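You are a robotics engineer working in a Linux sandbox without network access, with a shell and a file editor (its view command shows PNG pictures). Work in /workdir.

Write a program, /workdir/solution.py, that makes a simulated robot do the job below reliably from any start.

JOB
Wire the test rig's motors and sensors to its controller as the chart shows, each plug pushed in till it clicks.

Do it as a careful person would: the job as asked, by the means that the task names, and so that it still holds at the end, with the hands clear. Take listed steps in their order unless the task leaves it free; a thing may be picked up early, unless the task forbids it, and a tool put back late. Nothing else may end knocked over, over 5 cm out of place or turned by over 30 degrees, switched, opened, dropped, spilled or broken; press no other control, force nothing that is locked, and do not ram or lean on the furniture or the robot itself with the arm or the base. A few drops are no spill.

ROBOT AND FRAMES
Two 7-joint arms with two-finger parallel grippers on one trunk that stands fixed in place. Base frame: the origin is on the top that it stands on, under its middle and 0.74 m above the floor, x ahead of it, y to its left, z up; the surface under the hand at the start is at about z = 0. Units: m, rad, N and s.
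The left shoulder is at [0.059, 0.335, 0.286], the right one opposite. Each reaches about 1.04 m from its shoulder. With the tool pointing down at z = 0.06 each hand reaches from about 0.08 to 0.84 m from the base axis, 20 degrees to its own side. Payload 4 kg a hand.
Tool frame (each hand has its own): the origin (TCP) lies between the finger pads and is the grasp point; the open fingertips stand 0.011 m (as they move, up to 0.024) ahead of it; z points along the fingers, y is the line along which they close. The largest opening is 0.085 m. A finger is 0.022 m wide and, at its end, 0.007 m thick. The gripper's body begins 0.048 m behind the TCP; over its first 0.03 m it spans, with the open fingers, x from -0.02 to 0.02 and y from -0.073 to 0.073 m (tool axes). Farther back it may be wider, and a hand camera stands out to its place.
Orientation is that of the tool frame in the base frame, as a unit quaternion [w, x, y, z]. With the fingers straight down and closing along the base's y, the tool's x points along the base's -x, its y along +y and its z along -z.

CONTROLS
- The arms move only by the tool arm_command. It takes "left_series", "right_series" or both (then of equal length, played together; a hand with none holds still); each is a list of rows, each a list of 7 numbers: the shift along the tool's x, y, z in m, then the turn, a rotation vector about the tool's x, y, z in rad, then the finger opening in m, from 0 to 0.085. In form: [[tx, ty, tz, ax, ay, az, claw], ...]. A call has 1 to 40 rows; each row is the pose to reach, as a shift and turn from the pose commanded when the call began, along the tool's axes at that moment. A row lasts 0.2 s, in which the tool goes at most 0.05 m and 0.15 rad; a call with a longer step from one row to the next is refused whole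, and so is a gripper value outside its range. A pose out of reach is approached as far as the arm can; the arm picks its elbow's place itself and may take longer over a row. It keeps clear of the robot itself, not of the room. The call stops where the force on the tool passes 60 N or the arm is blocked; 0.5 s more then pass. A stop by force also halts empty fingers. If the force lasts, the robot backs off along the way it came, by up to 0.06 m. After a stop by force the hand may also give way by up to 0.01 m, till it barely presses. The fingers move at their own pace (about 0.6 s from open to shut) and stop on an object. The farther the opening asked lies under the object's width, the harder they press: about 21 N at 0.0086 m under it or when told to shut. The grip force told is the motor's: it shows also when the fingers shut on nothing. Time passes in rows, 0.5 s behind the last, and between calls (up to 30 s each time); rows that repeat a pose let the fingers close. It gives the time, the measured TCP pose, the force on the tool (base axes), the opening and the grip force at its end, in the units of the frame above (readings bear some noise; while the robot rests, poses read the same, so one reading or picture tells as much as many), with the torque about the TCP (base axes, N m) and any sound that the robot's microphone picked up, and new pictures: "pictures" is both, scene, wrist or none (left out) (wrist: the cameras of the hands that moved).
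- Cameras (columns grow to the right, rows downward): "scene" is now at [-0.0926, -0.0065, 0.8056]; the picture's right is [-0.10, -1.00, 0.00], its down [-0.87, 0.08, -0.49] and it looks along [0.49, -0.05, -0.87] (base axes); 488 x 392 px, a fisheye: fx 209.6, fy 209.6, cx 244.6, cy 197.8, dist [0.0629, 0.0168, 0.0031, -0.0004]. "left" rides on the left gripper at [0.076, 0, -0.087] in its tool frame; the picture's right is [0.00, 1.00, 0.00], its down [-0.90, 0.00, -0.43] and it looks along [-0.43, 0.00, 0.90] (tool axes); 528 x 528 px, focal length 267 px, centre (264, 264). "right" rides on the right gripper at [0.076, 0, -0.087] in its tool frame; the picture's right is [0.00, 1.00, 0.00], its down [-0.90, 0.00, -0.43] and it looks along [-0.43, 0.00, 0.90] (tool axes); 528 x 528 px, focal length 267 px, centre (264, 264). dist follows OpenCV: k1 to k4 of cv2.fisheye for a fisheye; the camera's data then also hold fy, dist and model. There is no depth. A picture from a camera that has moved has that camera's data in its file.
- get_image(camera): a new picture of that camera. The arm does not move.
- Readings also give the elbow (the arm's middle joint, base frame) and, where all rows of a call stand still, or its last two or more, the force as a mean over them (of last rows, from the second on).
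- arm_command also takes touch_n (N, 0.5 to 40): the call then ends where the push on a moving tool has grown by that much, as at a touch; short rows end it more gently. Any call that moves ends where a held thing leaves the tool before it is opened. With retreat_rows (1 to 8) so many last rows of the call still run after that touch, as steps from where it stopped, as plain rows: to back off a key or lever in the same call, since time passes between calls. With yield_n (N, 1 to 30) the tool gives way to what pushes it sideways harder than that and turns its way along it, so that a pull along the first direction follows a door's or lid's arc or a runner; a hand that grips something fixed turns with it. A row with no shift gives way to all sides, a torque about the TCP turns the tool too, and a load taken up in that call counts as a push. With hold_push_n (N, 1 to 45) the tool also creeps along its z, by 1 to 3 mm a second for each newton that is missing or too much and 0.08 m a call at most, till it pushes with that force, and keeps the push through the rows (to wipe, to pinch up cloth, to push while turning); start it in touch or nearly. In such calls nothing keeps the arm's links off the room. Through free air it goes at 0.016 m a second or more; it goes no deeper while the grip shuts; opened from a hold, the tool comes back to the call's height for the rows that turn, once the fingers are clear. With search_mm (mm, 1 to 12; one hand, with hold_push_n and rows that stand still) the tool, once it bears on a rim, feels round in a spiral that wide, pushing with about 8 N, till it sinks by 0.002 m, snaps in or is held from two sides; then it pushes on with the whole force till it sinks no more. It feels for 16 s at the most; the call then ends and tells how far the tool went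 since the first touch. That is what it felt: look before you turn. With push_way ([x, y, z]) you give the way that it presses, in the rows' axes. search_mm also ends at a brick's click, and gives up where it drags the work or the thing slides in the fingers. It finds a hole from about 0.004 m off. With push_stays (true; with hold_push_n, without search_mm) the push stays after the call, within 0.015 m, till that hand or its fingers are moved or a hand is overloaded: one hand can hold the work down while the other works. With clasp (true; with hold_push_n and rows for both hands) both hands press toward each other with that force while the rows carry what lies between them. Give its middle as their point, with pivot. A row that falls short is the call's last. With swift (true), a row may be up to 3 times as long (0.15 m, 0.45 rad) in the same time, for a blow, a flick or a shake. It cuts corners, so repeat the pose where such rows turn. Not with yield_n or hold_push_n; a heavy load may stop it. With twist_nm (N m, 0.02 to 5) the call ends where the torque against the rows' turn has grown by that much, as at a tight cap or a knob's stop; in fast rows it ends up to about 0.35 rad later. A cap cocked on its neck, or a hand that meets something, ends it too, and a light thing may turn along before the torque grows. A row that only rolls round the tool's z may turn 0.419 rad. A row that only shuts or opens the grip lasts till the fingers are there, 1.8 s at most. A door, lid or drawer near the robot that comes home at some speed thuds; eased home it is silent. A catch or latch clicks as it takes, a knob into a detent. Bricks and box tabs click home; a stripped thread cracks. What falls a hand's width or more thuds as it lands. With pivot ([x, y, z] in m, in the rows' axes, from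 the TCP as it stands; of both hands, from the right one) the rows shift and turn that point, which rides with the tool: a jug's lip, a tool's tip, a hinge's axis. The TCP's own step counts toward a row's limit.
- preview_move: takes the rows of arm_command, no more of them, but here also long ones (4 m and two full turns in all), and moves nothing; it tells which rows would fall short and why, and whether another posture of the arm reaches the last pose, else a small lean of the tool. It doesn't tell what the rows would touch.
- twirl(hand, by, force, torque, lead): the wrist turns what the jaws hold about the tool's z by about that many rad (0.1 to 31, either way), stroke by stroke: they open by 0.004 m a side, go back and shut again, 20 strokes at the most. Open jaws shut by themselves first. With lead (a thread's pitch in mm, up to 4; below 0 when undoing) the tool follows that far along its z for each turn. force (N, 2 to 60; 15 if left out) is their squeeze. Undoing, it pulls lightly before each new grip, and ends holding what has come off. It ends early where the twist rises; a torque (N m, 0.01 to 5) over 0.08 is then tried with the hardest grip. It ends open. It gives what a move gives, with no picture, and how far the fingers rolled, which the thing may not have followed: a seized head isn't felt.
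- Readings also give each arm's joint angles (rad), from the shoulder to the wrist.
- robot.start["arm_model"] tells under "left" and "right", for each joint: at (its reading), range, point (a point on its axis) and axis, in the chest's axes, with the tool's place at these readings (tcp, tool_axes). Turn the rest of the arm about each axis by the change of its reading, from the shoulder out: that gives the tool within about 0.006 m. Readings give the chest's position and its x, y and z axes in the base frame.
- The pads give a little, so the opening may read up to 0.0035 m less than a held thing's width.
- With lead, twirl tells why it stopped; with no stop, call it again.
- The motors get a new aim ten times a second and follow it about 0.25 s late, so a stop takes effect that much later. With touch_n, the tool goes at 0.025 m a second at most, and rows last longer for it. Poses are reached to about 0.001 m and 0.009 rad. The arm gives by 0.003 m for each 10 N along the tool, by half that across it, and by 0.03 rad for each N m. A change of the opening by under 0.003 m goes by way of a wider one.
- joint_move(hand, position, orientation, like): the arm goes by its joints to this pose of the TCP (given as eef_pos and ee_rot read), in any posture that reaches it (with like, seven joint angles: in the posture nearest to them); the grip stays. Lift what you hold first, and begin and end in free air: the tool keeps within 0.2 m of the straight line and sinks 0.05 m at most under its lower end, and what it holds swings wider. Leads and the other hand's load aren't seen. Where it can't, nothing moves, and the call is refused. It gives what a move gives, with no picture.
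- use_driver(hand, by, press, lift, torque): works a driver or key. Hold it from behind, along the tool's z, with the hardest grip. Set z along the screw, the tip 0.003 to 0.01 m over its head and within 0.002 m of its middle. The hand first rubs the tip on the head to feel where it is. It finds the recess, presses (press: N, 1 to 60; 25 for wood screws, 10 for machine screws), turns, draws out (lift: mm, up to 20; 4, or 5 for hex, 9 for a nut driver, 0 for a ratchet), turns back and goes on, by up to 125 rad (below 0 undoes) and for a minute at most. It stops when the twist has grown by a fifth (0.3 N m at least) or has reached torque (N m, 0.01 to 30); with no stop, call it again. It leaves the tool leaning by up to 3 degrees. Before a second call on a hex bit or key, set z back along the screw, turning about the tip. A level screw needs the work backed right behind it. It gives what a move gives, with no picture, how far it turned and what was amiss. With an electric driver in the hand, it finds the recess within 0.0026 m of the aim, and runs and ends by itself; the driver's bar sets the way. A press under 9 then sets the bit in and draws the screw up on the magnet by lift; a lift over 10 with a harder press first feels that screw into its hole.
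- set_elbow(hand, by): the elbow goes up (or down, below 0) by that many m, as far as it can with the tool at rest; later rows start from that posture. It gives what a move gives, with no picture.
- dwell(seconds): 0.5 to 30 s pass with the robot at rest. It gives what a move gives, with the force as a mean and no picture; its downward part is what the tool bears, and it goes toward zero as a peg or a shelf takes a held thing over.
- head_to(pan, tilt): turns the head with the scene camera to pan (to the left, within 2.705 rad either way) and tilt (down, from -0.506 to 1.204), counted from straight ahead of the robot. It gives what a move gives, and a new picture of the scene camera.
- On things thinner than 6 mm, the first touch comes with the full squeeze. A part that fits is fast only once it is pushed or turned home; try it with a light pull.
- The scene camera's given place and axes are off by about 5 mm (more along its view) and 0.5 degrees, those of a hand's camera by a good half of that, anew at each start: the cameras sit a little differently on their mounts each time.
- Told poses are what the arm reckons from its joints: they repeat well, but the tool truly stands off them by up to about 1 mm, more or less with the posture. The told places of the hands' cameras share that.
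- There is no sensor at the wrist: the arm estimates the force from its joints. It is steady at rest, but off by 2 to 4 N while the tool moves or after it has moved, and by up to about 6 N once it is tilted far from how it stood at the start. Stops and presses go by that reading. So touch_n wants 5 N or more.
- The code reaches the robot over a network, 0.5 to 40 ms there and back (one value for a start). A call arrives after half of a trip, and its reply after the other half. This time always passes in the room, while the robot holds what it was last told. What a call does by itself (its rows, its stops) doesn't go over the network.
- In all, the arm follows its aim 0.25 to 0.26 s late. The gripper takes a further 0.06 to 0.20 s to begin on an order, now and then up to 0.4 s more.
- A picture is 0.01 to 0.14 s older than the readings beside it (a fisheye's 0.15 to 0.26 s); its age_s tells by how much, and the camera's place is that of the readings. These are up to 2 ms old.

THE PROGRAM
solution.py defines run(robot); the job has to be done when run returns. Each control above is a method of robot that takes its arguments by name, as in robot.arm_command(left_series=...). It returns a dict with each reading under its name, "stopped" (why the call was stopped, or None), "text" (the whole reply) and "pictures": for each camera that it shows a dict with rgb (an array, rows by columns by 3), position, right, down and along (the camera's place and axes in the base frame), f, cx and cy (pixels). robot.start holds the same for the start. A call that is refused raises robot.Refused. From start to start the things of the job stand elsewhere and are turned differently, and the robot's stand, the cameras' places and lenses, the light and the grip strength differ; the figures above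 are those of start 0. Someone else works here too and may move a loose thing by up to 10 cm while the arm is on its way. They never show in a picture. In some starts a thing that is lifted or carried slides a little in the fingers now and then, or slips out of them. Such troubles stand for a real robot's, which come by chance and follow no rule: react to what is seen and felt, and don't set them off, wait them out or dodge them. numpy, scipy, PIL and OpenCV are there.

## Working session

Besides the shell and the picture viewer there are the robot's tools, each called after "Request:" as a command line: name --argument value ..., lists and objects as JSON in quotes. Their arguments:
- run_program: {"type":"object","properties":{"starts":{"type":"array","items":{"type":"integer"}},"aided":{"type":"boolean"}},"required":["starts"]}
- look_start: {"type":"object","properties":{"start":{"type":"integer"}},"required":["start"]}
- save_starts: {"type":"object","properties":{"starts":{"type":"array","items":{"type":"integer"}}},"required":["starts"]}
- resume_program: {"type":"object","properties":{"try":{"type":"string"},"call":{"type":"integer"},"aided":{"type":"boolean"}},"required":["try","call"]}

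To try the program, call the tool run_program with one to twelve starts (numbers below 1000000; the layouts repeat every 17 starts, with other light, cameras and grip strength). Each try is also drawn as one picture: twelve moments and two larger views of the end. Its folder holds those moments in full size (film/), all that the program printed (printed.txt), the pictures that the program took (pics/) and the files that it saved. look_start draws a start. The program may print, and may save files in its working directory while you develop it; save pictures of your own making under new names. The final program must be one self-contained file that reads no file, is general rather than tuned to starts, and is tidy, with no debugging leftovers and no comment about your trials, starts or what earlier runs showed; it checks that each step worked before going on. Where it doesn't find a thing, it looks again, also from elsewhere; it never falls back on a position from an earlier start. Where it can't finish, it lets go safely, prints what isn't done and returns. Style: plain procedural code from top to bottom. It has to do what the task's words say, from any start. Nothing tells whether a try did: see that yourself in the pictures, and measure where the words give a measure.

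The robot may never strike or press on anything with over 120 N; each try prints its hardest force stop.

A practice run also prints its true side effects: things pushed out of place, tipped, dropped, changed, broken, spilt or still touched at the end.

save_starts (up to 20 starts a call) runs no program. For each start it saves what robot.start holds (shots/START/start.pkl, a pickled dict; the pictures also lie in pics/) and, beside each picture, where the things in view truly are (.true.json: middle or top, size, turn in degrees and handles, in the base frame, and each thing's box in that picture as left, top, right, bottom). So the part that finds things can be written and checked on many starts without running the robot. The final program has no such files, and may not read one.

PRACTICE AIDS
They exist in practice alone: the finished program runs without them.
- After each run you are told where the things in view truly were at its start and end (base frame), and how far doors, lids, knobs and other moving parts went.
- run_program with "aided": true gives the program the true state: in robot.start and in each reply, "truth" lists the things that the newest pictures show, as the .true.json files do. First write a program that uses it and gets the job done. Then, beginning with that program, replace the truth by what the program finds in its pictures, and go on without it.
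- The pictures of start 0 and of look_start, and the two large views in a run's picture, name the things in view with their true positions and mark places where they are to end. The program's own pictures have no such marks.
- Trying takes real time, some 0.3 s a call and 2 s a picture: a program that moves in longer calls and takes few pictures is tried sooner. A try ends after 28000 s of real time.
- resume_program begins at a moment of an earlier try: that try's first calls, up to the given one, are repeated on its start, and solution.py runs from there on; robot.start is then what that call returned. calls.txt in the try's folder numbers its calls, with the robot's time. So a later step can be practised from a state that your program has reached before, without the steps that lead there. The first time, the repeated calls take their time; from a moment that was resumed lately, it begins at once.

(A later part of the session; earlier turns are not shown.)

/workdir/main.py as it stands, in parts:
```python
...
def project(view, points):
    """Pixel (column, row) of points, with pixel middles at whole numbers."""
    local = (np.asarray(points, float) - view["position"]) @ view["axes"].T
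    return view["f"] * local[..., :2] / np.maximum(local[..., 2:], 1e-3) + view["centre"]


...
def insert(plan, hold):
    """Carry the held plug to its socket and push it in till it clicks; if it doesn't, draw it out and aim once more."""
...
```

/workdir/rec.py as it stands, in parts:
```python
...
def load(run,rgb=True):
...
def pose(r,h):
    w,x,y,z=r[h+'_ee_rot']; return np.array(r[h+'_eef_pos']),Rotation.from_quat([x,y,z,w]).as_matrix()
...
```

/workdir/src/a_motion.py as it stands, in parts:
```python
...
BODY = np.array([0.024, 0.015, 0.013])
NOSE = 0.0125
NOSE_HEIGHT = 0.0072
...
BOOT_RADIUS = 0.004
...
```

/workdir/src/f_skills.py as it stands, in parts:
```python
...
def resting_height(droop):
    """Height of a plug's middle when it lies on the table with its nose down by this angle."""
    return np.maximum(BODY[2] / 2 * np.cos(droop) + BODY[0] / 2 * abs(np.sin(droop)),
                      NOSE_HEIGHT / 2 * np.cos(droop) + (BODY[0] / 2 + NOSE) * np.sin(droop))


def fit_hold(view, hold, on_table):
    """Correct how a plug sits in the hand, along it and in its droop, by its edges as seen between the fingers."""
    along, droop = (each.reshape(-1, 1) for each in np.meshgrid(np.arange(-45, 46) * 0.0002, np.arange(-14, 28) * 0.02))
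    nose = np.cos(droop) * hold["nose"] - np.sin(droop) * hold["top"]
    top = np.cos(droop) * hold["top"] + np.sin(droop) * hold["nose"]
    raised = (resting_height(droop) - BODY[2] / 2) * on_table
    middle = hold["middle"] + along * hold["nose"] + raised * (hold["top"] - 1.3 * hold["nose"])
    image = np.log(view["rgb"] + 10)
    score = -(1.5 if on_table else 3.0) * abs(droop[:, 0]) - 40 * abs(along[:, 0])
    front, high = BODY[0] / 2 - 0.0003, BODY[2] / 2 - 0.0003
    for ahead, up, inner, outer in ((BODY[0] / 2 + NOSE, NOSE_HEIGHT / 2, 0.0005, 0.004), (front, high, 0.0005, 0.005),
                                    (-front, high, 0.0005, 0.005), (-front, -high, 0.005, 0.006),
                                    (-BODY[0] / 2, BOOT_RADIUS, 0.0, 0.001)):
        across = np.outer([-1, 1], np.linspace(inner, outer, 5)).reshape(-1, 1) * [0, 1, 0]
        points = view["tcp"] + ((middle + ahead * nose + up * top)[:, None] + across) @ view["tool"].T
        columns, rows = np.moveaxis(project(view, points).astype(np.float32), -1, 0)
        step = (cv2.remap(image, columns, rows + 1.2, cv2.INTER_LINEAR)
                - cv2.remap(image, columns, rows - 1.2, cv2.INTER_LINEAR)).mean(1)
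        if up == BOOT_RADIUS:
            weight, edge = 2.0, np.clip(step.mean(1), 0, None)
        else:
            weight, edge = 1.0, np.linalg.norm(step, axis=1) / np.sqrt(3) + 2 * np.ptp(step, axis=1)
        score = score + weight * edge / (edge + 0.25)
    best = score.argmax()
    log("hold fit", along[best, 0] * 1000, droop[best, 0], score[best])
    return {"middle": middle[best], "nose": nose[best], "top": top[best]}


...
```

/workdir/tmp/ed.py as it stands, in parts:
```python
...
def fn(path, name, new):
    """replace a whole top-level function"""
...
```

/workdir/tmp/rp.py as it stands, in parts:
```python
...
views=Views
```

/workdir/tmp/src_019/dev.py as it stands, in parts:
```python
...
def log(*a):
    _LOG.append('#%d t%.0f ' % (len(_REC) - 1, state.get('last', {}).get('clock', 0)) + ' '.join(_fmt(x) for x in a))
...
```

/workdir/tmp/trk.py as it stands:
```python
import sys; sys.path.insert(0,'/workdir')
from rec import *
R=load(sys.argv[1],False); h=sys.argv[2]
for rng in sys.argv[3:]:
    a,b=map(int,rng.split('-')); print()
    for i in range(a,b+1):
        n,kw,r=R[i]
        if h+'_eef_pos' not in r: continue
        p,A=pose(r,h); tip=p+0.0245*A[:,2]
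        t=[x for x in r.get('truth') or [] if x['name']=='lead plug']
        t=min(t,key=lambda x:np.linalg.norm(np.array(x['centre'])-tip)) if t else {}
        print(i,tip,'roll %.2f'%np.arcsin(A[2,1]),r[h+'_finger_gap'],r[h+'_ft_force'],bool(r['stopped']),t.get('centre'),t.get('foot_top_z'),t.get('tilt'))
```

View /workdir/tmp/g.png

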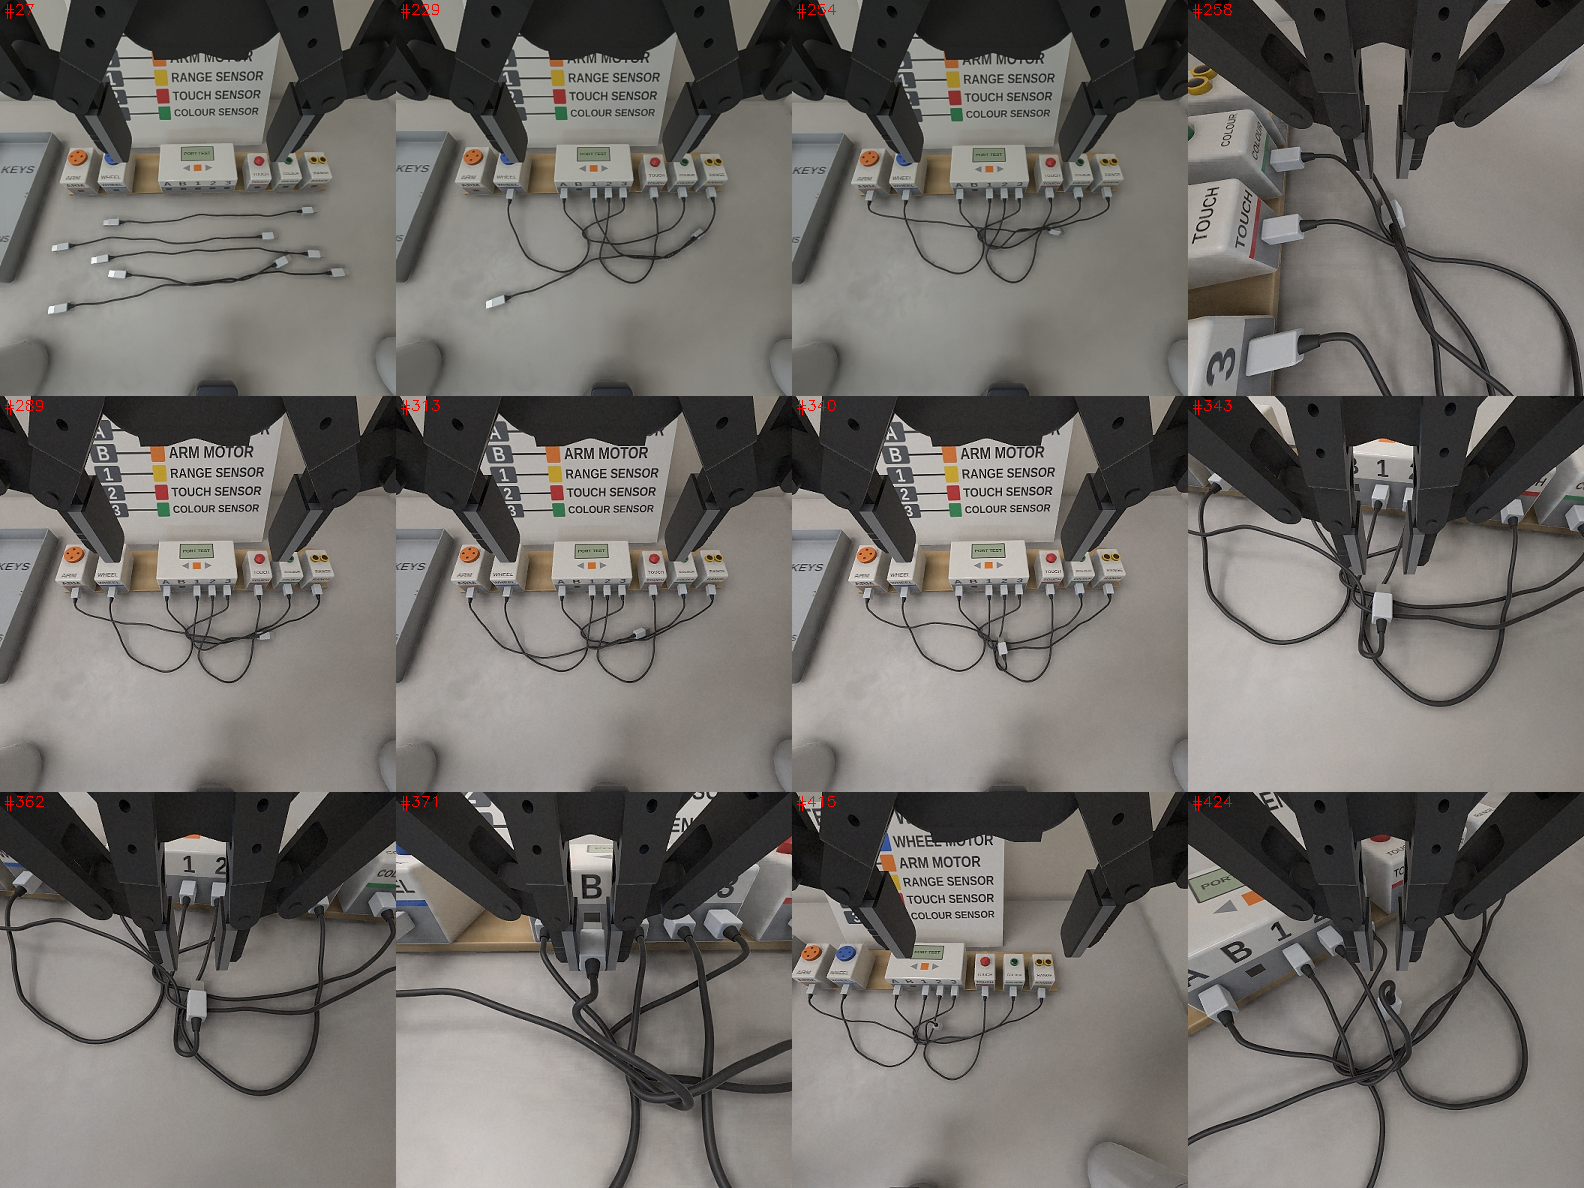

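```bash
cd /workdir && python tmp/trk.py 021_start81 left 363-392; cat rec.py; cat src/b_camera.py; grep -n "def track_rig" -A22 src/c_rig.py; ls tmp | head -100 | tr '\n' ' '
```

```text
363 [ 0.2577 -0.0042  0.0224] roll -0.00 0.0238 [-0.3, 0.7, 0.0] False [0.26, -0.003, 0.018] [0.009, 0.027] 88
364 [ 0.2593 -0.0047  0.0062] roll -0.00 0.0238 [0.5, 0.9, 1.6] False [0.261, -0.004, 0.015] [0.004, 0.027] 83
365 [ 0.2596 -0.0038  0.0061] roll 0.00 0.0151 [-0.9, -0.7, 3.3] False [0.26, -0.004, 0.016] [0.006, 0.026] 81
368 [ 0.2445 -0.0054  0.0684] roll -0.00 0.0151 [0.2, 0.9, -1.0] False [0.245, -0.005, 0.078] [0.068, 0.088] 81
369 [0.3433 0.0542 0.0305] roll -0.00 0.0151 [0.4, 1.3, -0.2] False [0.341, 0.054, 0.04] [0.031, 0.049] 97
370 [0.3436 0.0541 0.0309] roll -0.00 0.0151 [0.2, 1.4, -0.4] False [0.342, 0.054, 0.04] [0.031, 0.05] 97
372 [0.3663 0.0549 0.0314] roll -0.00 0.0151 [-0.4, 0.3, -0.8] False [0.364, 0.055, 0.041] [0.032, 0.05] 97
373 [0.3648 0.055  0.0314] roll -0.00 0.0151 [-0.4, 0.9, -0.8] False [0.363, 0.055, 0.041] [0.031, 0.051] 97
374 [0.3664 0.0548 0.0316] roll -0.00 0.0151 [0.2, 0.9, -0.2] False [0.365, 0.055, 0.041] [0.032, 0.051] 97
375 [0.3661 0.0548 0.0313] roll -0.00 0.0151 [0.2, 1.0, -0.9] False [0.364, 0.055, 0.041] [0.031, 0.05] 97
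376 [0.3735 0.0545 0.0311] roll 0.00 0.0151 [-5.8, 0.7, -0.2] False [0.372, 0.055, 0.04] [0.031, 0.05] 97
377 [0.3791 0.0554 0.0287] roll 0.00 0.0148 [-9.6, -0.3, -2.6] False [0.373, 0.055, 0.038] [0.026, 0.05] 103
378 [0.3848 0.055  0.0222] roll 0.00 0.0148 [-0.5, 1.3, 1.0] True [0.378, 0.055, 0.032] [0.02, 0.043] 102
379 [0.3846 0.0551 0.0221] roll 0.00 0.0148 [5.6, 0.4, -1.7] False [0.378, 0.055, 0.032] [0.02, 0.043] 102
380 [0.3863 0.0573 0.024 ] roll 0.03 0.0148 [-7.2, 0.3, -4.0] False [0.38, 0.058, 0.034] [0.024, 0.043] 96
381 [0.387  0.0577 0.0239] roll 0.02 0.0148 [3.8, -0.7, -4.9] False [0.381, 0.058, 0.033] [0.024, 0.043] 97
382 [0.3446 0.0549 0.0332] roll 0.00 0.0148 [0.1, 1.1, -1.4] False [0.338, 0.055, 0.043] [0.033, 0.052] 98
383 [0.3447 0.055  0.0329] roll 0.00 0.0148 [0.2, 1.0, -0.8] False [0.338, 0.055, 0.042] [0.032, 0.052] 98
385 [0.3688 0.0568 0.0314] roll 0.00 0.0148 [-0.4, 0.9, -1.8] False [0.364, 0.057, 0.042] [0.035, 0.049] 88
386 [0.3794 0.0575 0.0309] roll 0.00 0.0148 [-0.4, 0.7, -0.4] False [0.375, 0.058, 0.041] [0.034, 0.049] 88
387 [0.3812 0.0573 0.0297] roll -0.00 0.0148 [-6.3, 0.1, -1.1] False [0.376, 0.058, 0.04] [0.033, 0.047] 90
388 [0.3883 0.0572 0.0267] roll -0.00 0.0148 [-0.6, 0.4, -1.9] True [0.383, 0.058, 0.037] [0.029, 0.044] 88
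389 [0.3856 0.0577 0.0266] roll -0.00 0.0148 [3.7, 0.0, -0.2] False [0.38, 0.058, 0.037] [0.029, 0.044] 88
390 [0.3883 0.0578 0.0274] roll -0.03 0.0148 [-5.1, -5.8, -14.8] False [0.383, 0.059, 0.038] [0.029, 0.046] 86
391 [0.389  0.0606 0.035 ] roll -0.03 0.0148 [0.0, 0.8, -0.5] False [0.385, 0.061, 0.045] [0.035, 0.055] 81
392 [0.339  0.06   0.0347] roll -0.03 0.0148 [1.7, -0.8, -1.5] False [0.336, 0.061, 0.045] [0.034, 0.055] 79
import pickle,glob,cv2,numpy as np,json,re
from scipy.spatial.transform import Rotation
np.set_printoptions(precision=4,suppress=True,linewidth=220)
def load(run,rgb=True):
    d=glob.glob(f'/workdir/runs/{run}')[0]
    R=pickle.load(open(d+'/rec.pkl','rb'))
    files={c:sorted(glob.glob(f'{d}/pics/*_{c}.png'),key=lambda f:int(f.split('/')[-1].split('_')[0])) for c in ('left','right','scene')}
    n=dict(left=0,right=0,scene=0)
    for name,kw,r in R:
        for c,p in r.get('pictures',{}).items():
            p['file']=files[c][n[c]]; n[c]+=1
            if rgb: p['rgb']=cv2.imread(p['file'])[...,::-1].copy()
    return R
def shots(run):
    """(index, hand, picture, last reading, truth)"""
    out=[];last=None
    for i,(name,kw,r) in enumerate(load(run)):
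        if 'left_eef_pos' in r: last=r
        for c,p in r.get('pictures',{}).items():
            if c!='scene': out.append((i,c,p,last,r.get('truth')))
    return out
def pose(r,h):
    w,x,y,z=r[h+'_ee_rot']; return np.array(r[h+'_eef_pos']),Rotation.from_quat([x,y,z,w]).as_matrix()
def save(f,im):
    im=np.clip(im,0,255).astype(np.uint8); cv2.imwrite(f,im[...,::-1] if im.ndim==3 else im)

# ---------------------------------------------------------------- cameras

def project(view, points):
    """Pixel (column, row) of points, with pixel middles at whole numbers."""
    local = (np.asarray(points, float) - view["position"]) @ view["axes"].T
    return view["f"] * local[..., :2] / np.maximum(local[..., 2:], 1e-3) + view["centre"]


def at_height(view, points, z):
    """Slide points along their sight lines to the height z."""
    rays = np.asarray(points, float) - view["position"]
    return view["position"] + rays * ((z - view["position"][2]) / rays[..., 2])[..., None]


def sample(view, points):
    """Colours seen at a 2-D array of points, and whether each lies in the picture short of the fingertips."""
    pixels = project(view, points).astype(np.float32)
    colours = cv2.remap(view["rgb"], pixels[..., 0], pixels[..., 1], cv2.INTER_LINEAR)
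    free = (pixels.min(-1) >= 0) & (pixels[..., 0] <= view["rgb"].shape[1] - 1) & (pixels[..., 1] < view["tip_row"])
    return colours, free


def grid(origin, first, first_steps, second, second_steps):
    return origin + first_steps[:, None, None] * first + second_steps[None, :, None] * second


def look(hand):
    """Take a picture with a hand's camera, and place the camera by the hand's pose."""
    picture = state["robot"].get_image(camera=hand)["pictures"][hand]
    position, axes = pose(hand)
    view = {"rgb": picture["rgb"].astype(np.float32), "f": picture["f"],
            "centre": np.array([picture["cx"], picture["cy"]]) - 0.5,
            "axes": np.array([picture["right"], picture["down"], picture["along"]], float),
            "position": position + axes @ state["mount"][hand], "tcp": position, "tool": axes}
    ahead = TIP - (TIP - 0.011) * (gap(hand) / OPEN) ** 2
    view["tip_row"] = project(view, position + axes @ [0.011, 0.0, ahead])[1] - 3
    return view


def find_mount(views):
    """The camera's place on the hand, from the edges of the open fingers in its pictures."""
    light = np.max([view["rgb"].mean(2) for view in views], 0)
    light = cv2.GaussianBlur(np.minimum(light, np.median(light[:250])), (0, 0), 0.7)
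    edge, outward = [], []
    for side in (-1, 1):
        for t in np.linspace(0, 1, 10):
            edge += [[-0.011, side * OPEN / 2, -0.018 + 0.026 * t], [-0.009 + 0.016 * t, side * OPEN / 2, 0.011],
                     [0.011, side * (OPEN / 2 + 0.002 + 0.005 * t), 0.011]]
            outward += [[0, -side, 0], [0, -side, 0], [0, 0, 1]]
    edge, outward = np.array(edge), np.array(outward, float)
    camera = dict(views[0], position=np.zeros(3), axes=views[0]["axes"] @ views[0]["tool"])
    mount = CAMERA + EDGE_BIAS
    for step, n, width in ((0.001, 8, 0.0012), (0.0003, 4, 0.0006), (0.0001, 4, 0.0005)):
        trials = mount + step * (np.indices([2 * n + 1] * 3).reshape(3, -1).T - n)
        out, inside = (project(camera, edge + s * width * outward - trials[:, None]).T[::-1] for s in (1, -1))
        contrast = map_coordinates(light, out, order=1) - map_coordinates(light, inside, order=1)
        mount = trials[np.sqrt(np.clip(contrast, 0, None)).sum(0).argmax()]
    return mount - EDGE_BIAS


def hidden_by_posts(view, points):
    """Whether the posts that the arms stand on hide these points."""
    rays = (points - view["position"])[..., :2]
    hidden = np.zeros(points.shape[:-1], bool)
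    for shoulder in state["shoulder"].values():
        post = (shoulder - view["position"])[:2]
        nearest = np.clip(rays @ post / (np.sum(rays ** 2, -1) + 1e-9), 0, 1)[..., None] * rays
        hidden |= np.linalg.norm(nearest - post, axis=-1) < POST_RADIUS
    return hidden


def table_map(view, middle, half, cell, z, yaw=0.0):
    """A patch of the table from above: how dark and how blue each cell is against the bare table."""
    steps = [np.arange(-round(h / cell), round(h / cell) + 1) * cell for h in half]
    points = grid(np.array([middle[0], middle[1], z]), heading(yaw), steps[0], leftward(yaw), steps[1])
    colours, seen = sample(view, points)
    colours, seen, on_table = colours + 2.0, seen & ~hidden_by_posts(view, points), ~hidden_by_rig(view, points)
    open_table = seen & on_table
    ground = np.median(colours[open_table if open_table.any() else ~open_table], 0)
    small = (max(2, int(half[1] / 0.003)), max(2, int(half[0] / 0.003)))
    for spread, low, high in ((0.07, 0.6, 1.4), (0.045, 0.8, 1.2), (0.035, 0.88, 1.12)):
        ratio = colours / ground
        light = ratio.mean(2)
        bare = open_table & (light > low) & (light < high) & (np.ptp(ratio, axis=2) < spread * light + 0.02)
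        weighted = np.dstack([colours, np.ones_like(light)]) * bare[..., None]
        weighted = cv2.resize(weighted.astype(np.float32), small, interpolation=cv2.INTER_AREA)
        weighted = cv2.GaussianBlur(weighted, (0, 0), 2.0) + 0.01 * cv2.GaussianBlur(weighted, (0, 0), 10)
        weighted = cv2.resize(weighted, light.shape[::-1])
        ground = (weighted[..., :3] + 1e-6 * ground) / (weighted[..., 3:] + 1e-6)
    ratio = (colours / ground).astype(np.float32)
    light = ratio.mean(2)
    return {"view": view, "points": points, "cell": cell, "yaw": yaw, "unseen": on_table & ~seen, "open": open_table,
            "light": np.where(seen, light, 1), "dark": np.clip((0.78 - light) / 0.38, 0, 1) * seen,
            "blue": np.clip(ratio[..., 2] - ratio[..., 0], -0.08, 0.25) * seen}

16:def track_rig(socket, mouth):
17-    """Correct the rig's place by where one of its sockets was seen."""
18-    ahead, left, _ = rig_coordinates(mouth)
19-    lever = socket["left"] / (RIG_LENGTH / 2)
20-    shift = ahead / (1 + lever ** 2)
21-    state["rig"] = {"middle": rig_point(shift, left - socket["left"], 0),
22-                    "yaw": state["rig"]["yaw"] - shift * lever / (RIG_LENGTH / 2)}
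23-
24-
25-def hidden_by_rig(view, points):
26-    hidden = np.zeros(points.shape[:-1], bool)
27-    for z in (0.0, 0.03, RIG_HEIGHT):
28-        ahead, left, _ = rig_coordinates(at_height(view, points, z))
29-        hidden |= (ahead > -0.003) & (ahead < 0.25) & (abs(left) < RIG_LENGTH / 2)
30-    return hidden
31-
32-
33-def find_board(view):
34-    """Middle and yaw of the front edge of the rig's wooden board, or None."""
35-    cell = 0.002
36-    xs, ys = np.arange(0.15, 0.62, cell), np.arange(-0.6, 0.6, cell) + view["position"][1]
37-    colours, seen = sample(view, grid(0.004 * UP, heading(0), xs, leftward(0), ys))
38-    warmth = np.log((colours[..., 0] + 8) / (colours[..., 2] + 8))
a.png b.png cal.py cal2.py chk.py cross.pkl cross.py cross2.py desc.py e1.py e10.py e11.py e2.py e3.py e30.py e31.py e32.py e33.py e4.py e5.py e6.py e7.py e8.py e9.py ed.py ends.py exp1.py exp2.py exp3.py fb.py fbset.pkl fbset.py fbtest.py fbtest2.py full.py g.png g1.png g2.png grid.py held.pkl hooks.py idc idc1.log idc2.log idcache.py ideval.py inhand.py jstat.py jts.py lay.py lg.py m0.png m1.png mix.py mont.py multi.py order.py ov.py pics.py push.py pushes.py replay.py rigmove.py rp.py src_007 src_011 src_012 src_016 src_019 survey.py t1.py t10.py t11.py t12.py t13.py t14.py t15.py t16.py t17.py t2.py t3.py t4.py t5.py t6.py t7.py t8.py t9.py trk.py verify.py who.py x_posture.py 
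```

```bash
cd /workdir && cat > tmp/holdset.py <<'E'
# dataset of in-hand pictures with truth
import sys; sys.path.insert(0,'/workdir')
from rec import *
out=[]
for d in sorted(glob.glob('/workdir/runs/0*_start*')):
    run=d.split('/')[-1]
    if int(run[:3])<15: continue
    try: R=load(run,False)
    except Exception as e: print(run,e); continue
    L=[l.split() for l in open(d+'/log.txt')]
    cur=None
    for p in L:
        if len(p)<3 or not p[1].startswith('t') or not p[0].startswith('#'): continue
        i=int(p[0][1:])
        if p[2]=='PLAN':
            m=re.search(r' p (\S+) r (\S+) socket (\S+)',' '.join(p)); hand=p[4]; plan=dict(run=run,hand=hand,pitch=float(m[1]),roll=float(m[2]),left=float(m[3]),plan=i); first=None; cur=None; second=False
        elif p[2]=='second': second=True
        elif p[2]=='hold':
            fit=tuple(map(float,p[4:7]))
            if R[i][0]!='get_image': continue
            if prev!='mouth': first=(i,fit)
            else: cur=dict(plan,first=first,aim=i,fit=fit,second=second,steps=[])
        elif p[2]=='entry' and cur:
            r=R[i-1][2]; pp,A=pose(r,hand); tip=pp+0.0245*A[:,2]
            t=[x for x in r.get('truth') or [] if x['name']=='lead plug']
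            if not t: cur=None; continue
            t=min(t,key=lambda x:np.linalg.norm(np.array(x['centre'])-tip))
            last=[r for n,kw,r in R[:cur['aim']] if 'left_eef_pos' in r][-1]
            ta=min([x for x in R[cur['aim']][2]['truth'] if x['name']=='lead plug'],key=lambda x:np.linalg.norm(np.array(x['centre'])-pose(last,hand)[0]))
            cur.update(entry=(p[3],float(p[4])),true=t,true_aim=ta,tcp=pp,A=A,gap=r[hand+'_finger_gap'],pic=R[cur['aim']][2]['pictures'][hand],reading={k:v for k,v in last.items() if k not in('truth','text','pictures')}); out.append(cur)
        elif p[2]=='search' and cur: cur['steps'].append('s%.1f'%float(p[3]))
        elif p[2]=='press' and cur: cur['steps'].append('p%.1f%s'%(float(p[5]),p[6][0]))
        prev=p[2]
pickle.dump(out,open('/workdir/tmp/holdset.pkl','wb')); print(len(out)); print(out[0]['true'])
E
python tmp/holdset.py; cat > tmp/hs1.py <<'E'
import sys; sys.path.insert(0,'/workdir')
from rec import *
D=pickle.load(open('/workdir/tmp/holdset.pkl','rb'))
z=np.array([d['true']['centre'][2] for d in D])*1000-36; tilt=np.array([d['true']['tilt'] for d in D])-90
print('z',np.unique(z.round(),return_counts=True)); print('tilt',np.unique(tilt,return_counts=True))
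for d,a,b in zip(D,z,tilt):
    f=d['first'][1]
    if abs(a)>=2.5 or abs(b)>4 or abs(f[0])>2.9 or abs(f[1])>0.09: print(d['run'],d['aim'],'2nd' if d['second'] else '','z%.0f t%d'%(a,b),f,d['fit'],d['entry'],d['steps'])
E
python tmp/hs1.py
```

```text
Traceback (most recent call last):
  File "/workdir/tmp/holdset.py", line 16, in <module>
    m=re.search(r' p (\S+) r (\S+) socket (\S+)',' '.join(p)); hand=p[4]; plan=dict(run=run,hand=hand,pitch=float(m[1]),roll=float(m[2]),left=float(m[3]),plan=i); first=None; cur=None; second=False
                                                                                                                  ~^^^
TypeError: 'NoneType' object is not subscriptable
Traceback (most recent call last):
  File "/workdir/tmp/hs1.py", line 3, in <module>
    D=pickle.load(open('/workdir/tmp/holdset.pkl','rb'))
                  ~~~~^^^^^^^^^^^^^^^^^^^^^^^^^^^^^^^^^
FileNotFoundError: [Errno 2] No such file or directory: '/workdir/tmp/holdset.pkl'
```

```bash
cd /workdir && sed -i "s/' '.join(p)); hand=p\[4\];/' '.join(p)) or [0,0,0,0]; hand=p[4];/" tmp/holdset.py && python tmp/holdset.py && python tmp/hs1.py
```

```text
573
{'name': 'lead plug', 'centre': [0.32, 0.158, 0.036], 'size': [0.015, 0.013, 0.047], 'yaw': -91.0, 'tilt': 91, 'foot_top_z': [0.029, 0.043]}
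z (array([-7., -2., -1.,  0.,  1.,  2.,  3.,  4.,  5.,  6.,  8.,  9.]), array([  1,   6, 100, 385,  67,   7,   1,   2,   1,   1,   1,   1]))
tilt (array([-50, -34, -32,  -5,  -4,  -3,  -2,  -1,   0,   1,   2,   3,   4,   5,   6,   7]), array([  1,   1,   1,   2,   1,   4,   3,  19, 155, 220, 102,  40,   7,  10,   6,   1]))
015_start11 227  z0 t4 (-3.2, 0.0, 3.6574) (0.0, -0.06, 3.2734) ('True', 8.7392) ['p-0.2T']
015_start15 359  z1 t0 (4.6, 0.0, 3.3466) (0.4, 0.02, 4.161) ('True', 8.4893) ['p0.1T']
015_start2 236  z0 t1 (1.8, 0.2, 3.026) (0.0, 0.0, 3.6472) ('True', 8.7379) ['p-0.7T']
015_start4 177  z-1 t5 (0.6, 0.02, 4.1106) (-0.2, -0.08, 3.5156) ('True', 9.5934) ['p3.0F', 's1.3']
015_start8 228  z0 t6 (1.2, 0.0, 3.6004) (-0.4, -0.08, 3.4141) ('True', 8.3499) ['p-0.2T']
016_start18 64  z-2 t5 (0.4, 0.02, 3.9571) (0.0, -0.02, 3.6404) ('True', 8.4025) ['p1.7T']
016_start20 238  z0 t-3 (2.4, 0.28, 3.357) (-0.2, -0.02, 3.7221) ('True', 8.095) ['p1.5F', 's0.3', 'p0.4F', 's-0.8', 'p-2.3F']
016_start24 362  z-1 t1 (0.8, 0.24, 3.361) (0.2, 0.0, 3.8144) ('True', 9.2124) ['p0.5T']
016_start32 85  z-1 t6 (0.8, 0.02, 4.0599) (0.0, -0.06, 3.4345) ('True', 9.1637) ['p0.3T']
019_start37 422  z-1 t3 (2.0, 0.2, 3.8862) (-0.8, -0.1, 3.3517) ('False', 9.5952) ['s2.2', 'p-0.7T']
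019_start37 599  z2 t-3 (2.4, 0.12, 3.7811) (1.0, 0.02, 3.7619) ('False', 11.6377) ['s4.1', 'p2.0F', 's-1.1', 'p-1.0F', 's-3.9', 'p-3.6F']
019_start37 613 2nd z3 t0 (2.4, 0.12, 3.7811) (1.4, 0.04, 3.7891) ('False', 9.6548) ['s1.2', 'p0.3F', 's-3.3']
019_start38 333  z-1 t1 (2.4, -0.14, 3.3871) (-0.8, -0.1, 3.0862) ('True', 7.5764) ['p-0.0F', 's-5.7', 'p-3.6F', 's-10.4', 'p1.1F']
019_start38 343 2nd z-1 t5 (2.4, -0.14, 3.3871) (-0.4, -0.02, 3.0481) ('True', 7.2807) ['p-1.0F', 's-8.6']
019_start38 366  z0 t6 (0.4, 0.02, 4.1138) (-0.2, -0.06, 3.6454) ('True', 8.8239) ['p0.2T']
019_start38 461  z0 t0 (0.6, 0.1, 3.8218) (0.0, 0.02, 3.8508) ('True', 8.4131) ['p-0.3T']
019_start39 138  z-1 t5 (1.0, 0.02, 3.9493) (0.0, -0.02, 4.1453) ('True', 8.1145) ['p-0.5T']
019_start40 135  z1 t2 (2.4, -0.16, 3.5695) (0.8, 0.0, 3.6643) ('True', 9.466) ['p0.6T']
019_start40 261  z0 t1 (2.4, 0.1, 3.3476) (0.0, 0.0, 4.0026) ('True', 8.1389) ['p-0.5T']
019_start41 104  z-1 t6 (0.4, 0.02, 3.7083) (0.0, -0.06, 3.5378) ('True', 9.0496) ['p0.2T']
019_start41 150  z-1 t5 (0.4, 0.04, 4.1397) (0.6, -0.04, 3.8441) ('True', 8.9567) ['p2.0T']
019_start41 216  z0 t5 (0.0, 0.02, 3.8333) (-0.4, -0.04, 3.5371) ('True', 8.8535) ['p0.1T']
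019_start41 304  z0 t1 (0.0, 0.12, 3.5703) (0.4, 0.0, 4.1129) ('False', 11.3043) ['s2.8', 'p2.2F', 's1.4']
019_start42 216  z0 t1 (6.4, 0.06, 2.9228) (0.0, -0.02, 4.071) ('True', 7.2586) ['p0.1T']
019_start42 315  z1 t3 (8.6, -0.04, 3.4494) (0.2, -0.04, 3.938) ('False', 7.4652) []
019_start42 418  z0 t1 (2.6, 0.28, 3.2735) (0.8, 0.02, 3.7967) ('True', 8.1917) ['p-0.5T']
019_start44 101  z4 t0 (2.8, -0.04, 3.2242) (0.0, -0.02, 3.8088) ('True', 8.1037) ['p0.4F', 's-3.9']
019_start47 292  z0 t0 (1.8, 0.22, 3.6951) (-0.6, 0.0, 4.1479) ('True', 7.625) ['p-2.0T']
019_start48 126  z-1 t5 (0.0, 0.04, 4.0129) (0.4, -0.02, 4.2387) ('True', 8.3836) ['p0.6T']
020_start51 381  z-1 t6 (0.2, 0.06, 3.2938) (-0.4, -0.04, 3.6422) ('True', 8.9432) ['p0.2T']
020_start55 291  z0 t1 (0.6, 0.16, 3.687) (-0.2, 0.0, 4.0329) ('True', 8.3861) ['p-0.5T']
020_start55 465  z-1 t0 (0.2, 0.1, 3.8931) (0.0, 0.0, 3.7715) ('False', 11.4641) ['s4.2', 'p3.2F', 's0.8']
020_start63 296  z0 t5 (0.2, 0.06, 3.7643) (0.0, -0.04, 3.7533) ('True', 8.1359) ['p-0.6T']
020_start64 158  z-1 t5 (-0.4, 0.04, 3.488) (1.0, -0.04, 3.6503) ('True', 8.8993) ['p2.5T']
020_start64 314  z4 t-1 (5.6, 0.08, 3.895) (0.0, 0.0, 4.1241) ('True', 7.3079) ['p7.0F', 's-0.4', 'p-1.3F', 's-4.9']
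021_start68 439  z0 t4 (3.0, -0.1, 3.593) (0.2, -0.06, 3.6707) ('True', 8.34) ['p-0.6T']
021_start76 188  z1 t2 (3.4, 0.0, 3.9563) (0.4, 0.0, 3.9367) ('True', 7.9781) ['p-1.0T']
021_start78 361  z-1 t5 (0.0, 0.02, 3.57) (0.2, -0.06, 3.3629) ('False', 10.5319) ['s4.5', 'p-0.1T']
021_start81 371  z5 t7 (4.4, 0.28, 3.3429) (0.2, 0.0, 3.655) ('True', 9.7005) ['p3.9F', 's-1.6', 'p-1.3F', 's-3.7', 'p-4.2F']
021_start81 384 2nd z6 t-2 (4.4, 0.28, 3.3429) (-2.6, -0.18, 3.216) ('True', 6.6768) ['p4.8F', 's-2.4', 'p0.4F', 's-3.1', 'p-3.5F']
021_start84 131 2nd z-7 t-50 (1.0, 0.0, 3.6315) (0.2, 0.02, 3.8399) ('True', 6.675) ['p1.4F', 's-4.6', 'p-2.9F', 's-6.7', 'p-1.9F']
021_start84 256  z1 t1 (1.6, 0.26, 3.6913) (0.0, 0.0, 3.7705) ('True', 7.4719) ['p2.6F', 's1.7', 'p1.7F', 's0.7', 'p-0.5F']
021_start84 266 2nd z1 t1 (1.6, 0.26, 3.6913) (0.8, 0.0, 3.6487) ('True', 8.3644) ['p2.6F', 's2.0', 'p2.0F', 's1.2', 'p-0.7F']
021_start84 443  z8 t-32 (9.0, 0.0, 1.9012) (-3.0, 0.06, 3.2264) ('True', 6.297) ['p2.0F', 's-10.1', 'p-2.7F', 's-13.1', 'p-2.6F']
021_start84 454 2nd z9 t-34 (9.0, 0.0, 1.9012) (-3.8, 0.02, 3.4882) ('True', 6.3953) ['p2.2F', 's-7.8', 'p-3.0F', 's-8.4', 'p-3.0F']
021_start84 496  z2 t-5 (3.6, -0.08, 3.1513) (-1.4, -0.04, 3.2102) ('True', 9.8558) ['p4.4F', 's5.3', 'p-3.9F', 's-5.1', 'p-2.6F']
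021_start84 508 2nd z2 t-5 (3.6, -0.08, 3.1513) (-2.8, 0.0, 3.0814) ('True', 7.9986) ['p7.5F', 's7.9', 'p3.2F', 's3.7', 'p2.7F']
021_start85 70  z0 t6 (1.0, 0.04, 4.1554) (0.0, 0.0, 4.2378) ('True', 8.0244) ['p-0.1T']
021_start88 193  z0 t0 (3.2, 0.0, 3.6853) (0.4, 0.0, 4.2806) ('True', 6.8515) ['p0.2T']
021_start89 529  z1 t-1 (2.4, 0.2, 3.6974) (0.0, 0.0, 3.9388) ('True', 8.789) ['p-0.0T']
```

```bash
cd /workdir && sed -n 1,60p tmp/replay.py; cat tmp/ed.py; cat build.sh
```

```text
# replay.py RUN [from to]: run the planner on a run's overviews (no preview)
from rp import *
import time
def setup(run):
    V=views(run); keys=sorted(V); log=open(f'/workdir/runs/{run}/log.txt').read()
    first=int(re.search(r'#(\d+) t\d+ PLAN',log).group(1))
    ov=V.overviews()
    S.state['rig']=S.find_board(V[[i for i in ov if i<first][-1]])
    cl=[i for i in keys if i<first and abs(V.pose(i)[0][2]-0.13)<0.01][-3:]
    ch=[i for i in keys if i<cl[0]][-1]
    S.state['sockets']=[dict(s,filled=False,known=[]) for s in S.read_sockets([V[i] for i in cl])]
    S.state['pairs']=S.pair_up(S.state['sockets'],S.read_chart(V[ch]))
    ev=[]
    for l in log.split('\n'):
        m=re.match(r'#(\d+) t\d+ PLAN.* socket (\S+)',l)
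        if m: cur=float(m.group(2))
        m=re.match(r'#(\d+) t\d+ END True',l)
        if m: ev.append((int(m.group(1)),cur))
    return V,[i for i in ov if i>cl[-1]],ev
def scene_at(V,i,ev):
    for s in S.state['sockets']: s['filled']=any(j<i and abs(l-s['left'])<0.012 for j,l in ev)
    view=V[i]; b=S.find_board(view)
    patch=S.table_map(view,S.rig_point(-0.14,0,0),(0.23,0.52),0.0015,S.BODY[2]/2)
    seated=[S.seat(s)['at'] for s in S.state['sockets'] if s['filled']]
    plugs=[p for p in S.find_plugs(patch) if all(np.linalg.norm(S.at_height(view,p['at'],S.SOCKET_Z)-at)>0.014 for at in seated)]
    loose=10-len(seated)
    return dict(patch=patch,plugs=plugs[:loose],missing=len(plugs)<loose)
if __name__=='__main__':
    run=sys.argv[1]; a=int(sys.argv[2]) if len(sys.argv)>2 else 0; b=int(sys.argv[3]) if len(sys.argv)>3 else 9999
    V,ov,ev=setup(run); S.would_reach=lambda *a:True; S.park=lambda h:None; S.log=lambda *a:print('   ',' '.join(S._fmt(x) for x in a))
    for i in ov:
        if not a<=i<=b: continue
        t=time.time(); sc=scene_at(V,i,ev); ts=S.list_tasks(sc); t1=time.time(); p=S.choose_plan(sc,ts)
        if p is None: print(i,'NO PLAN'); continue
        (p['anchor'] or p['socket'])['known']=p['known']
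        print(i,p['action'],p['hand'],S._fmt(p['held']),p['pitch'],p['roll'],'s %.3f c %.2f'%(p['socket']['left'],p['cost']),p['certain'],S._fmt(p.get('spot')),'t %.1f %.1f'%(t1-t,time.time()-t1))
def sub(path, old, new):
    path='/workdir/src/'+path
    s=open(path).read()
    assert s.count(old)==1, (path, old[:70], s.count(old))
    open(path,'w').write(s.replace(old,new))
def fn(path, name, new):
    """replace a whole top-level function"""
    import re
    path='/workdir/src/'+path
    s=open(path).read()
    a=s.index('\ndef %s('%name)+1
    m=re.search(r'\n\n\n(?=def |# -----)',s[a:])
    b=a+m.start()+1 if m else len(s)
    open(path,'w').write(s[:a]+new.strip('\n')+'\n'+s[b:] if new.strip() else s[:a]+s[b+2:])
#!/bin/bash
# main.py = final form (no log lines); solution.py = with logs + recording harness. "./build.sh final" installs main.py.
cd /workdir
cat src/a_motion.py src/b_camera.py src/c_rig.py src/d_leads.py src/e_plan.py src/f_skills.py > tmp/full.py
grep -v '^ *log(' tmp/full.py > main.py
python -c "import main"
if [ "$1" = final ]; then cp main.py solution.py; else
(cat tmp/full.py; echo "_WATCH=('find_mount','press_again')"; cat src/dev.py; [ -n "$1" ] && cat "$1") > solution.py
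fi
python -c "import solution"
```

```bash
cd /workdir && cp -r src tmp/src_021 && cat tmp/rp.py && cat > tmp/e40.py <<'E'
from ed import *
fn('f_skills.py','fit_hold','''
def edge_score(view, middle, nose, top):
    """How well the edges of a plug between the fingers match the picture, for rows of trial holds."""
    image, score = np.log(view["rgb"] + 10), 0.0
    front, high = BODY[0] / 2 - 0.0003, BODY[2] / 2 - 0.0003
    for ahead, up, inner, outer in ((BODY[0] / 2 + NOSE, NOSE_HEIGHT / 2, 0.0005, 0.004), (front, high, 0.0005, 0.005),
                                    (-front, high, 0.0005, 0.005), (-front, -high, 0.005, 0.006),
                                    (-BODY[0] / 2, BOOT_RADIUS, 0.0, 0.001)):
        across = np.outer([-1, 1], np.linspace(inner, outer, 5)).reshape(-1, 1) * np.cross(top, nose)[:, None]
        points = view["tcp"] + ((middle + ahead * nose + up * top)[:, None] + across) @ view["tool"].T
        columns, rows = np.moveaxis(project(view, points).astype(np.float32), -1, 0)
        step = (cv2.remap(image, columns, rows + 1.2, cv2.INTER_LINEAR)
                - cv2.remap(image, columns, rows - 1.2, cv2.INTER_LINEAR)).mean(1)
        if up == BOOT_RADIUS:
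            weight, edge = 2.0, np.clip(step.mean(1), 0, None)
        else:
            weight, edge = 1.0, np.linalg.norm(step, axis=1) / np.sqrt(3) + 2 * np.ptp(step, axis=1)
        score = score + weight * edge / (edge + 0.25)
    return score


def fit_hold(view, hold, on_table):
    """Correct how a plug sits in the hand, along it and in its droop, by its edges as seen between the fingers."""
    along, droop = (each.reshape(-1, 1) for each in np.meshgrid(np.arange(-45, 46) * 0.0002, np.arange(-14, 28) * 0.02))
    nose = np.cos(droop) * hold["nose"] - np.sin(droop) * hold["top"]
    top = np.cos(droop) * hold["top"] + np.sin(droop) * hold["nose"]
    raised = (resting_height(droop) - BODY[2] / 2) * on_table
    middle = hold["middle"] + along * hold["nose"] + raised * (hold["top"] - 1.3 * hold["nose"])
    score = edge_score(view, middle, nose, top) - (1.5 if on_table else 3.0) * abs(droop[:, 0]) - 40 * abs(along[:, 0])
    best = score.argmax()
    log("hold fit", along[best, 0] * 1000, droop[best, 0], score[best])
    return {"middle": middle[best], "nose": nose[best], "top": top[best]}
''')
E
cd tmp && python e40.py && cd .. && ./build.sh
```

```text
# helpers: rebuild views of a run (lazily)
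import sys; sys.path.insert(0,'/workdir')
from rec import *
import rec
import solution as S
class Views:
    def __init__(s,run):
        s.R=load(run,False); log=open(f'/workdir/runs/{run}/log.txt').read()
        m=re.findall(r'find_mount .*-> \[(.*)\]',log)
        mounts=dict(zip(S.HANDS,[np.array(x.split(),float) for x in m]))
        chest=np.array(s.R[0][2]['chest position'],float); s.at={}; last=None
        S.state.clear(); S.state.update(robot=s,mount=mounts,grip={h:S.OPEN for h in S.HANDS},shoulder={h:chest+[0.06,0.333*S.SIDE[h],0] for h in S.HANDS},sockets=[],pairs=[],failures=[],doubts=0,stuck=0,popped=False,hands=list(S.HANDS),rolled_way=1)
        for i,(n,kw,r) in enumerate(s.R):
            if 'left_eef_pos' in r: last=r
            if n=='get_image' and kw['camera']!='scene': s.at[i]=(kw['camera'],last)
    def __iter__(s): return iter(sorted(s.at))
    def pose(s,i): return pose(s.at[i][1],s.at[i][0])
    def overviews(s): return [i for i in s if s.pose(i)[0][2]>0.3 and s.pose(i)[0][0]<0.33 and abs(s.pose(i)[1][2,2])>0.98]
    def get_image(s,camera): return s.r
    def __getitem__(s,i):
        h,last=s.at[i]; r=s.R[i][2]; p=dict(r['pictures'][h]); p['rgb']=cv2.imread(p['file'])[...,::-1].copy()
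        s.r={'pictures':{h:p}}; S.state['last']=last; v=S.look(h); v.update(hand=h,truth=r.get('truth'),last=last); return v
views=Views
```

```bash
cd /workdir/tmp && cat > hs2.py <<'E'
from rp import *
D=pickle.load(open('holdset.pkl','rb')); S.log=lambda *a:None; run=None; out=[]
for d in D:
    if d['run']!=run: run=d['run']; V=views(run)
    v=V[d['aim']]; A=d['A']
    top=A.T@S.UP*[1,0,1]; top/=np.linalg.norm(top); nose=np.cross([0,1,0],top)
    mid=A.T@(np.array(d['true']['centre'])-d['tcp'])*[1,0,1]
    h=S.fit_hold(v,dict(middle=mid,nose=nose,top=top),False)
    v={k:v[k] for k in('f','centre','axes','position','tcp','tool','rgb')}
    v['rgb']=v['rgb'][230:400,200:330].astype(np.uint8); v['centre']=v['centre']-[200,230]
    out.append(dict(d,view=v,hold=h))
pickle.dump(out,open('holdset2.pkl','wb'))
E
time python hs2.py; cat > hs3.py <<'E'
from rp import *
D=pickle.load(open('holdset2.pkl','rb'))
def rolled(hold,roll,along=0.0):
    side=np.cross(hold['top'],hold['nose'])
    return hold['middle']+along*hold['nose']-0.0035*np.sin(roll)*side, hold['nose']+0*roll, np.cos(roll)*hold['top']+np.sin(roll)*side
res=[]
for d in D:
    v=dict(d['view'],rgb=d['view']['rgb'].astype(np.float32))
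    along,roll=(e.reshape(-1,1) for e in np.meshgrid(np.arange(-6,7)*0.0002,np.arange(-20,21)*0.02))
    s=S.edge_score(v,*rolled(d['hold'],roll,along))-0.3*abs(roll[:,0])
    r=roll[s.argmax(),0]; t=d['true']; hgt=(t['foot_top_z'][1]-t['foot_top_z'][0])*1000-30*abs(np.sin(np.radians(t['tilt']-90)))
    res.append((r,hgt,d['gap']*1000,d['entry'][1],len(d['steps']),d['roll']))
res=np.array(res)
for lo in np.arange(-0.41,0.41,0.04):
    m=(res[:,0]>lo)&(res[:,0]<=lo+0.04)
    if m.any(): print('%.2f n%3d height %.1f gap %.1f entry %.1f multi %.2f lean %.2f'%(lo+.02,m.sum(),res[m,1].mean(),res[m,2].mean(),res[m,3].mean(),(res[m,4]>1).mean(),res[m,5].mean()))
pickle.dump(res,open('roll.pkl','wb'))
E
python hs3.py
```

```text
-0.27 n  1 height 17.0 gap 16.0 entry 13.1 multi 1.00 lean 0.00
-0.23 n  4 height 14.8 gap 15.5 entry 10.3 multi 0.50 lean -0.11
-0.19 n 20 height 15.4 gap 15.3 entry 10.1 multi 0.70 lean -0.10
-0.15 n  9 height 15.0 gap 15.5 entry 9.7 multi 0.78 lean -0.12
-0.11 n  5 height 14.8 gap 14.9 entry 9.1 multi 0.40 lean -0.04
-0.07 n 10 height 13.9 gap 15.2 entry 8.8 multi 0.30 lean -0.04
-0.03 n 74 height 13.7 gap 15.1 entry 8.7 multi 0.16 lean -0.00
0.01 n363 height 13.6 gap 15.0 entry 8.9 multi 0.15 lean -0.00
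0.05 n 29 height 13.9 gap 15.2 entry 9.5 multi 0.38 lean 0.04
0.09 n 18 height 15.1 gap 15.3 entry 10.1 multi 0.56 lean 0.11
0.13 n 19 height 14.9 gap 15.4 entry 10.5 multi 0.74 lean 0.10
0.17 n 13 height 15.2 gap 15.7 entry 10.6 multi 0.69 lean 0.16
0.21 n  4 height 15.6 gap 15.7 entry 10.3 multi 0.75 lean 0.17
0.25 n  3 height 14.5 gap 15.4 entry 9.8 multi 0.67 lean 0.11
0.29 n  1 height 17.0 gap 16.1 entry 15.3 multi 1.00 lean 0.33
real	0m34.027s
user	0m31.632s
sys	0m2.107s
```

```bash
cd /workdir/tmp && cat > hs4.py <<'E'
from rp import *
D=pickle.load(open('holdset2.pkl','rb')); res=pickle.load(open('roll.pkl','rb'))
sel=[i for i in range(len(D)) if eval(sys.argv[1],dict(r=res[i,0],h=res[i,1],g=res[i,2],e=res[i,3],n=res[i,4],abs=abs))]
print(len(sel)); sel=sel[::max(1,len(sel)//40)][:40]; ims=[]
for i in sel:
    d=D[i]; im=np.ascontiguousarray(d['view']['rgb'][::-1,::-1,::-1][40:150,35:100]); im=cv2.resize(im,None,fx=2.5,fy=2.5,interpolation=cv2.INTER_CUBIC)
    im=(255*(im/255.)**0.7).astype(np.uint8)
    cv2.putText(im,'%d r%.2f h%.0f'%(i,res[i,0],res[i,1]),(2,12),0,0.45,(0,255,255),1); cv2.putText(im,'g%.1f e%.1f n%d'%tuple(res[i,2:5]),(2,28),0,0.45,(0,255,255),1); ims.append(im)
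while len(ims)%10: ims.append(ims[0]*0)
cv2.imwrite('g.png',np.vstack([np.hstack(ims[i:i+10]) for i in range(0,len(ims),10)]))
E
python hs4.py "h>14.9 or abs(r)>0.07"
```

```text
120
```

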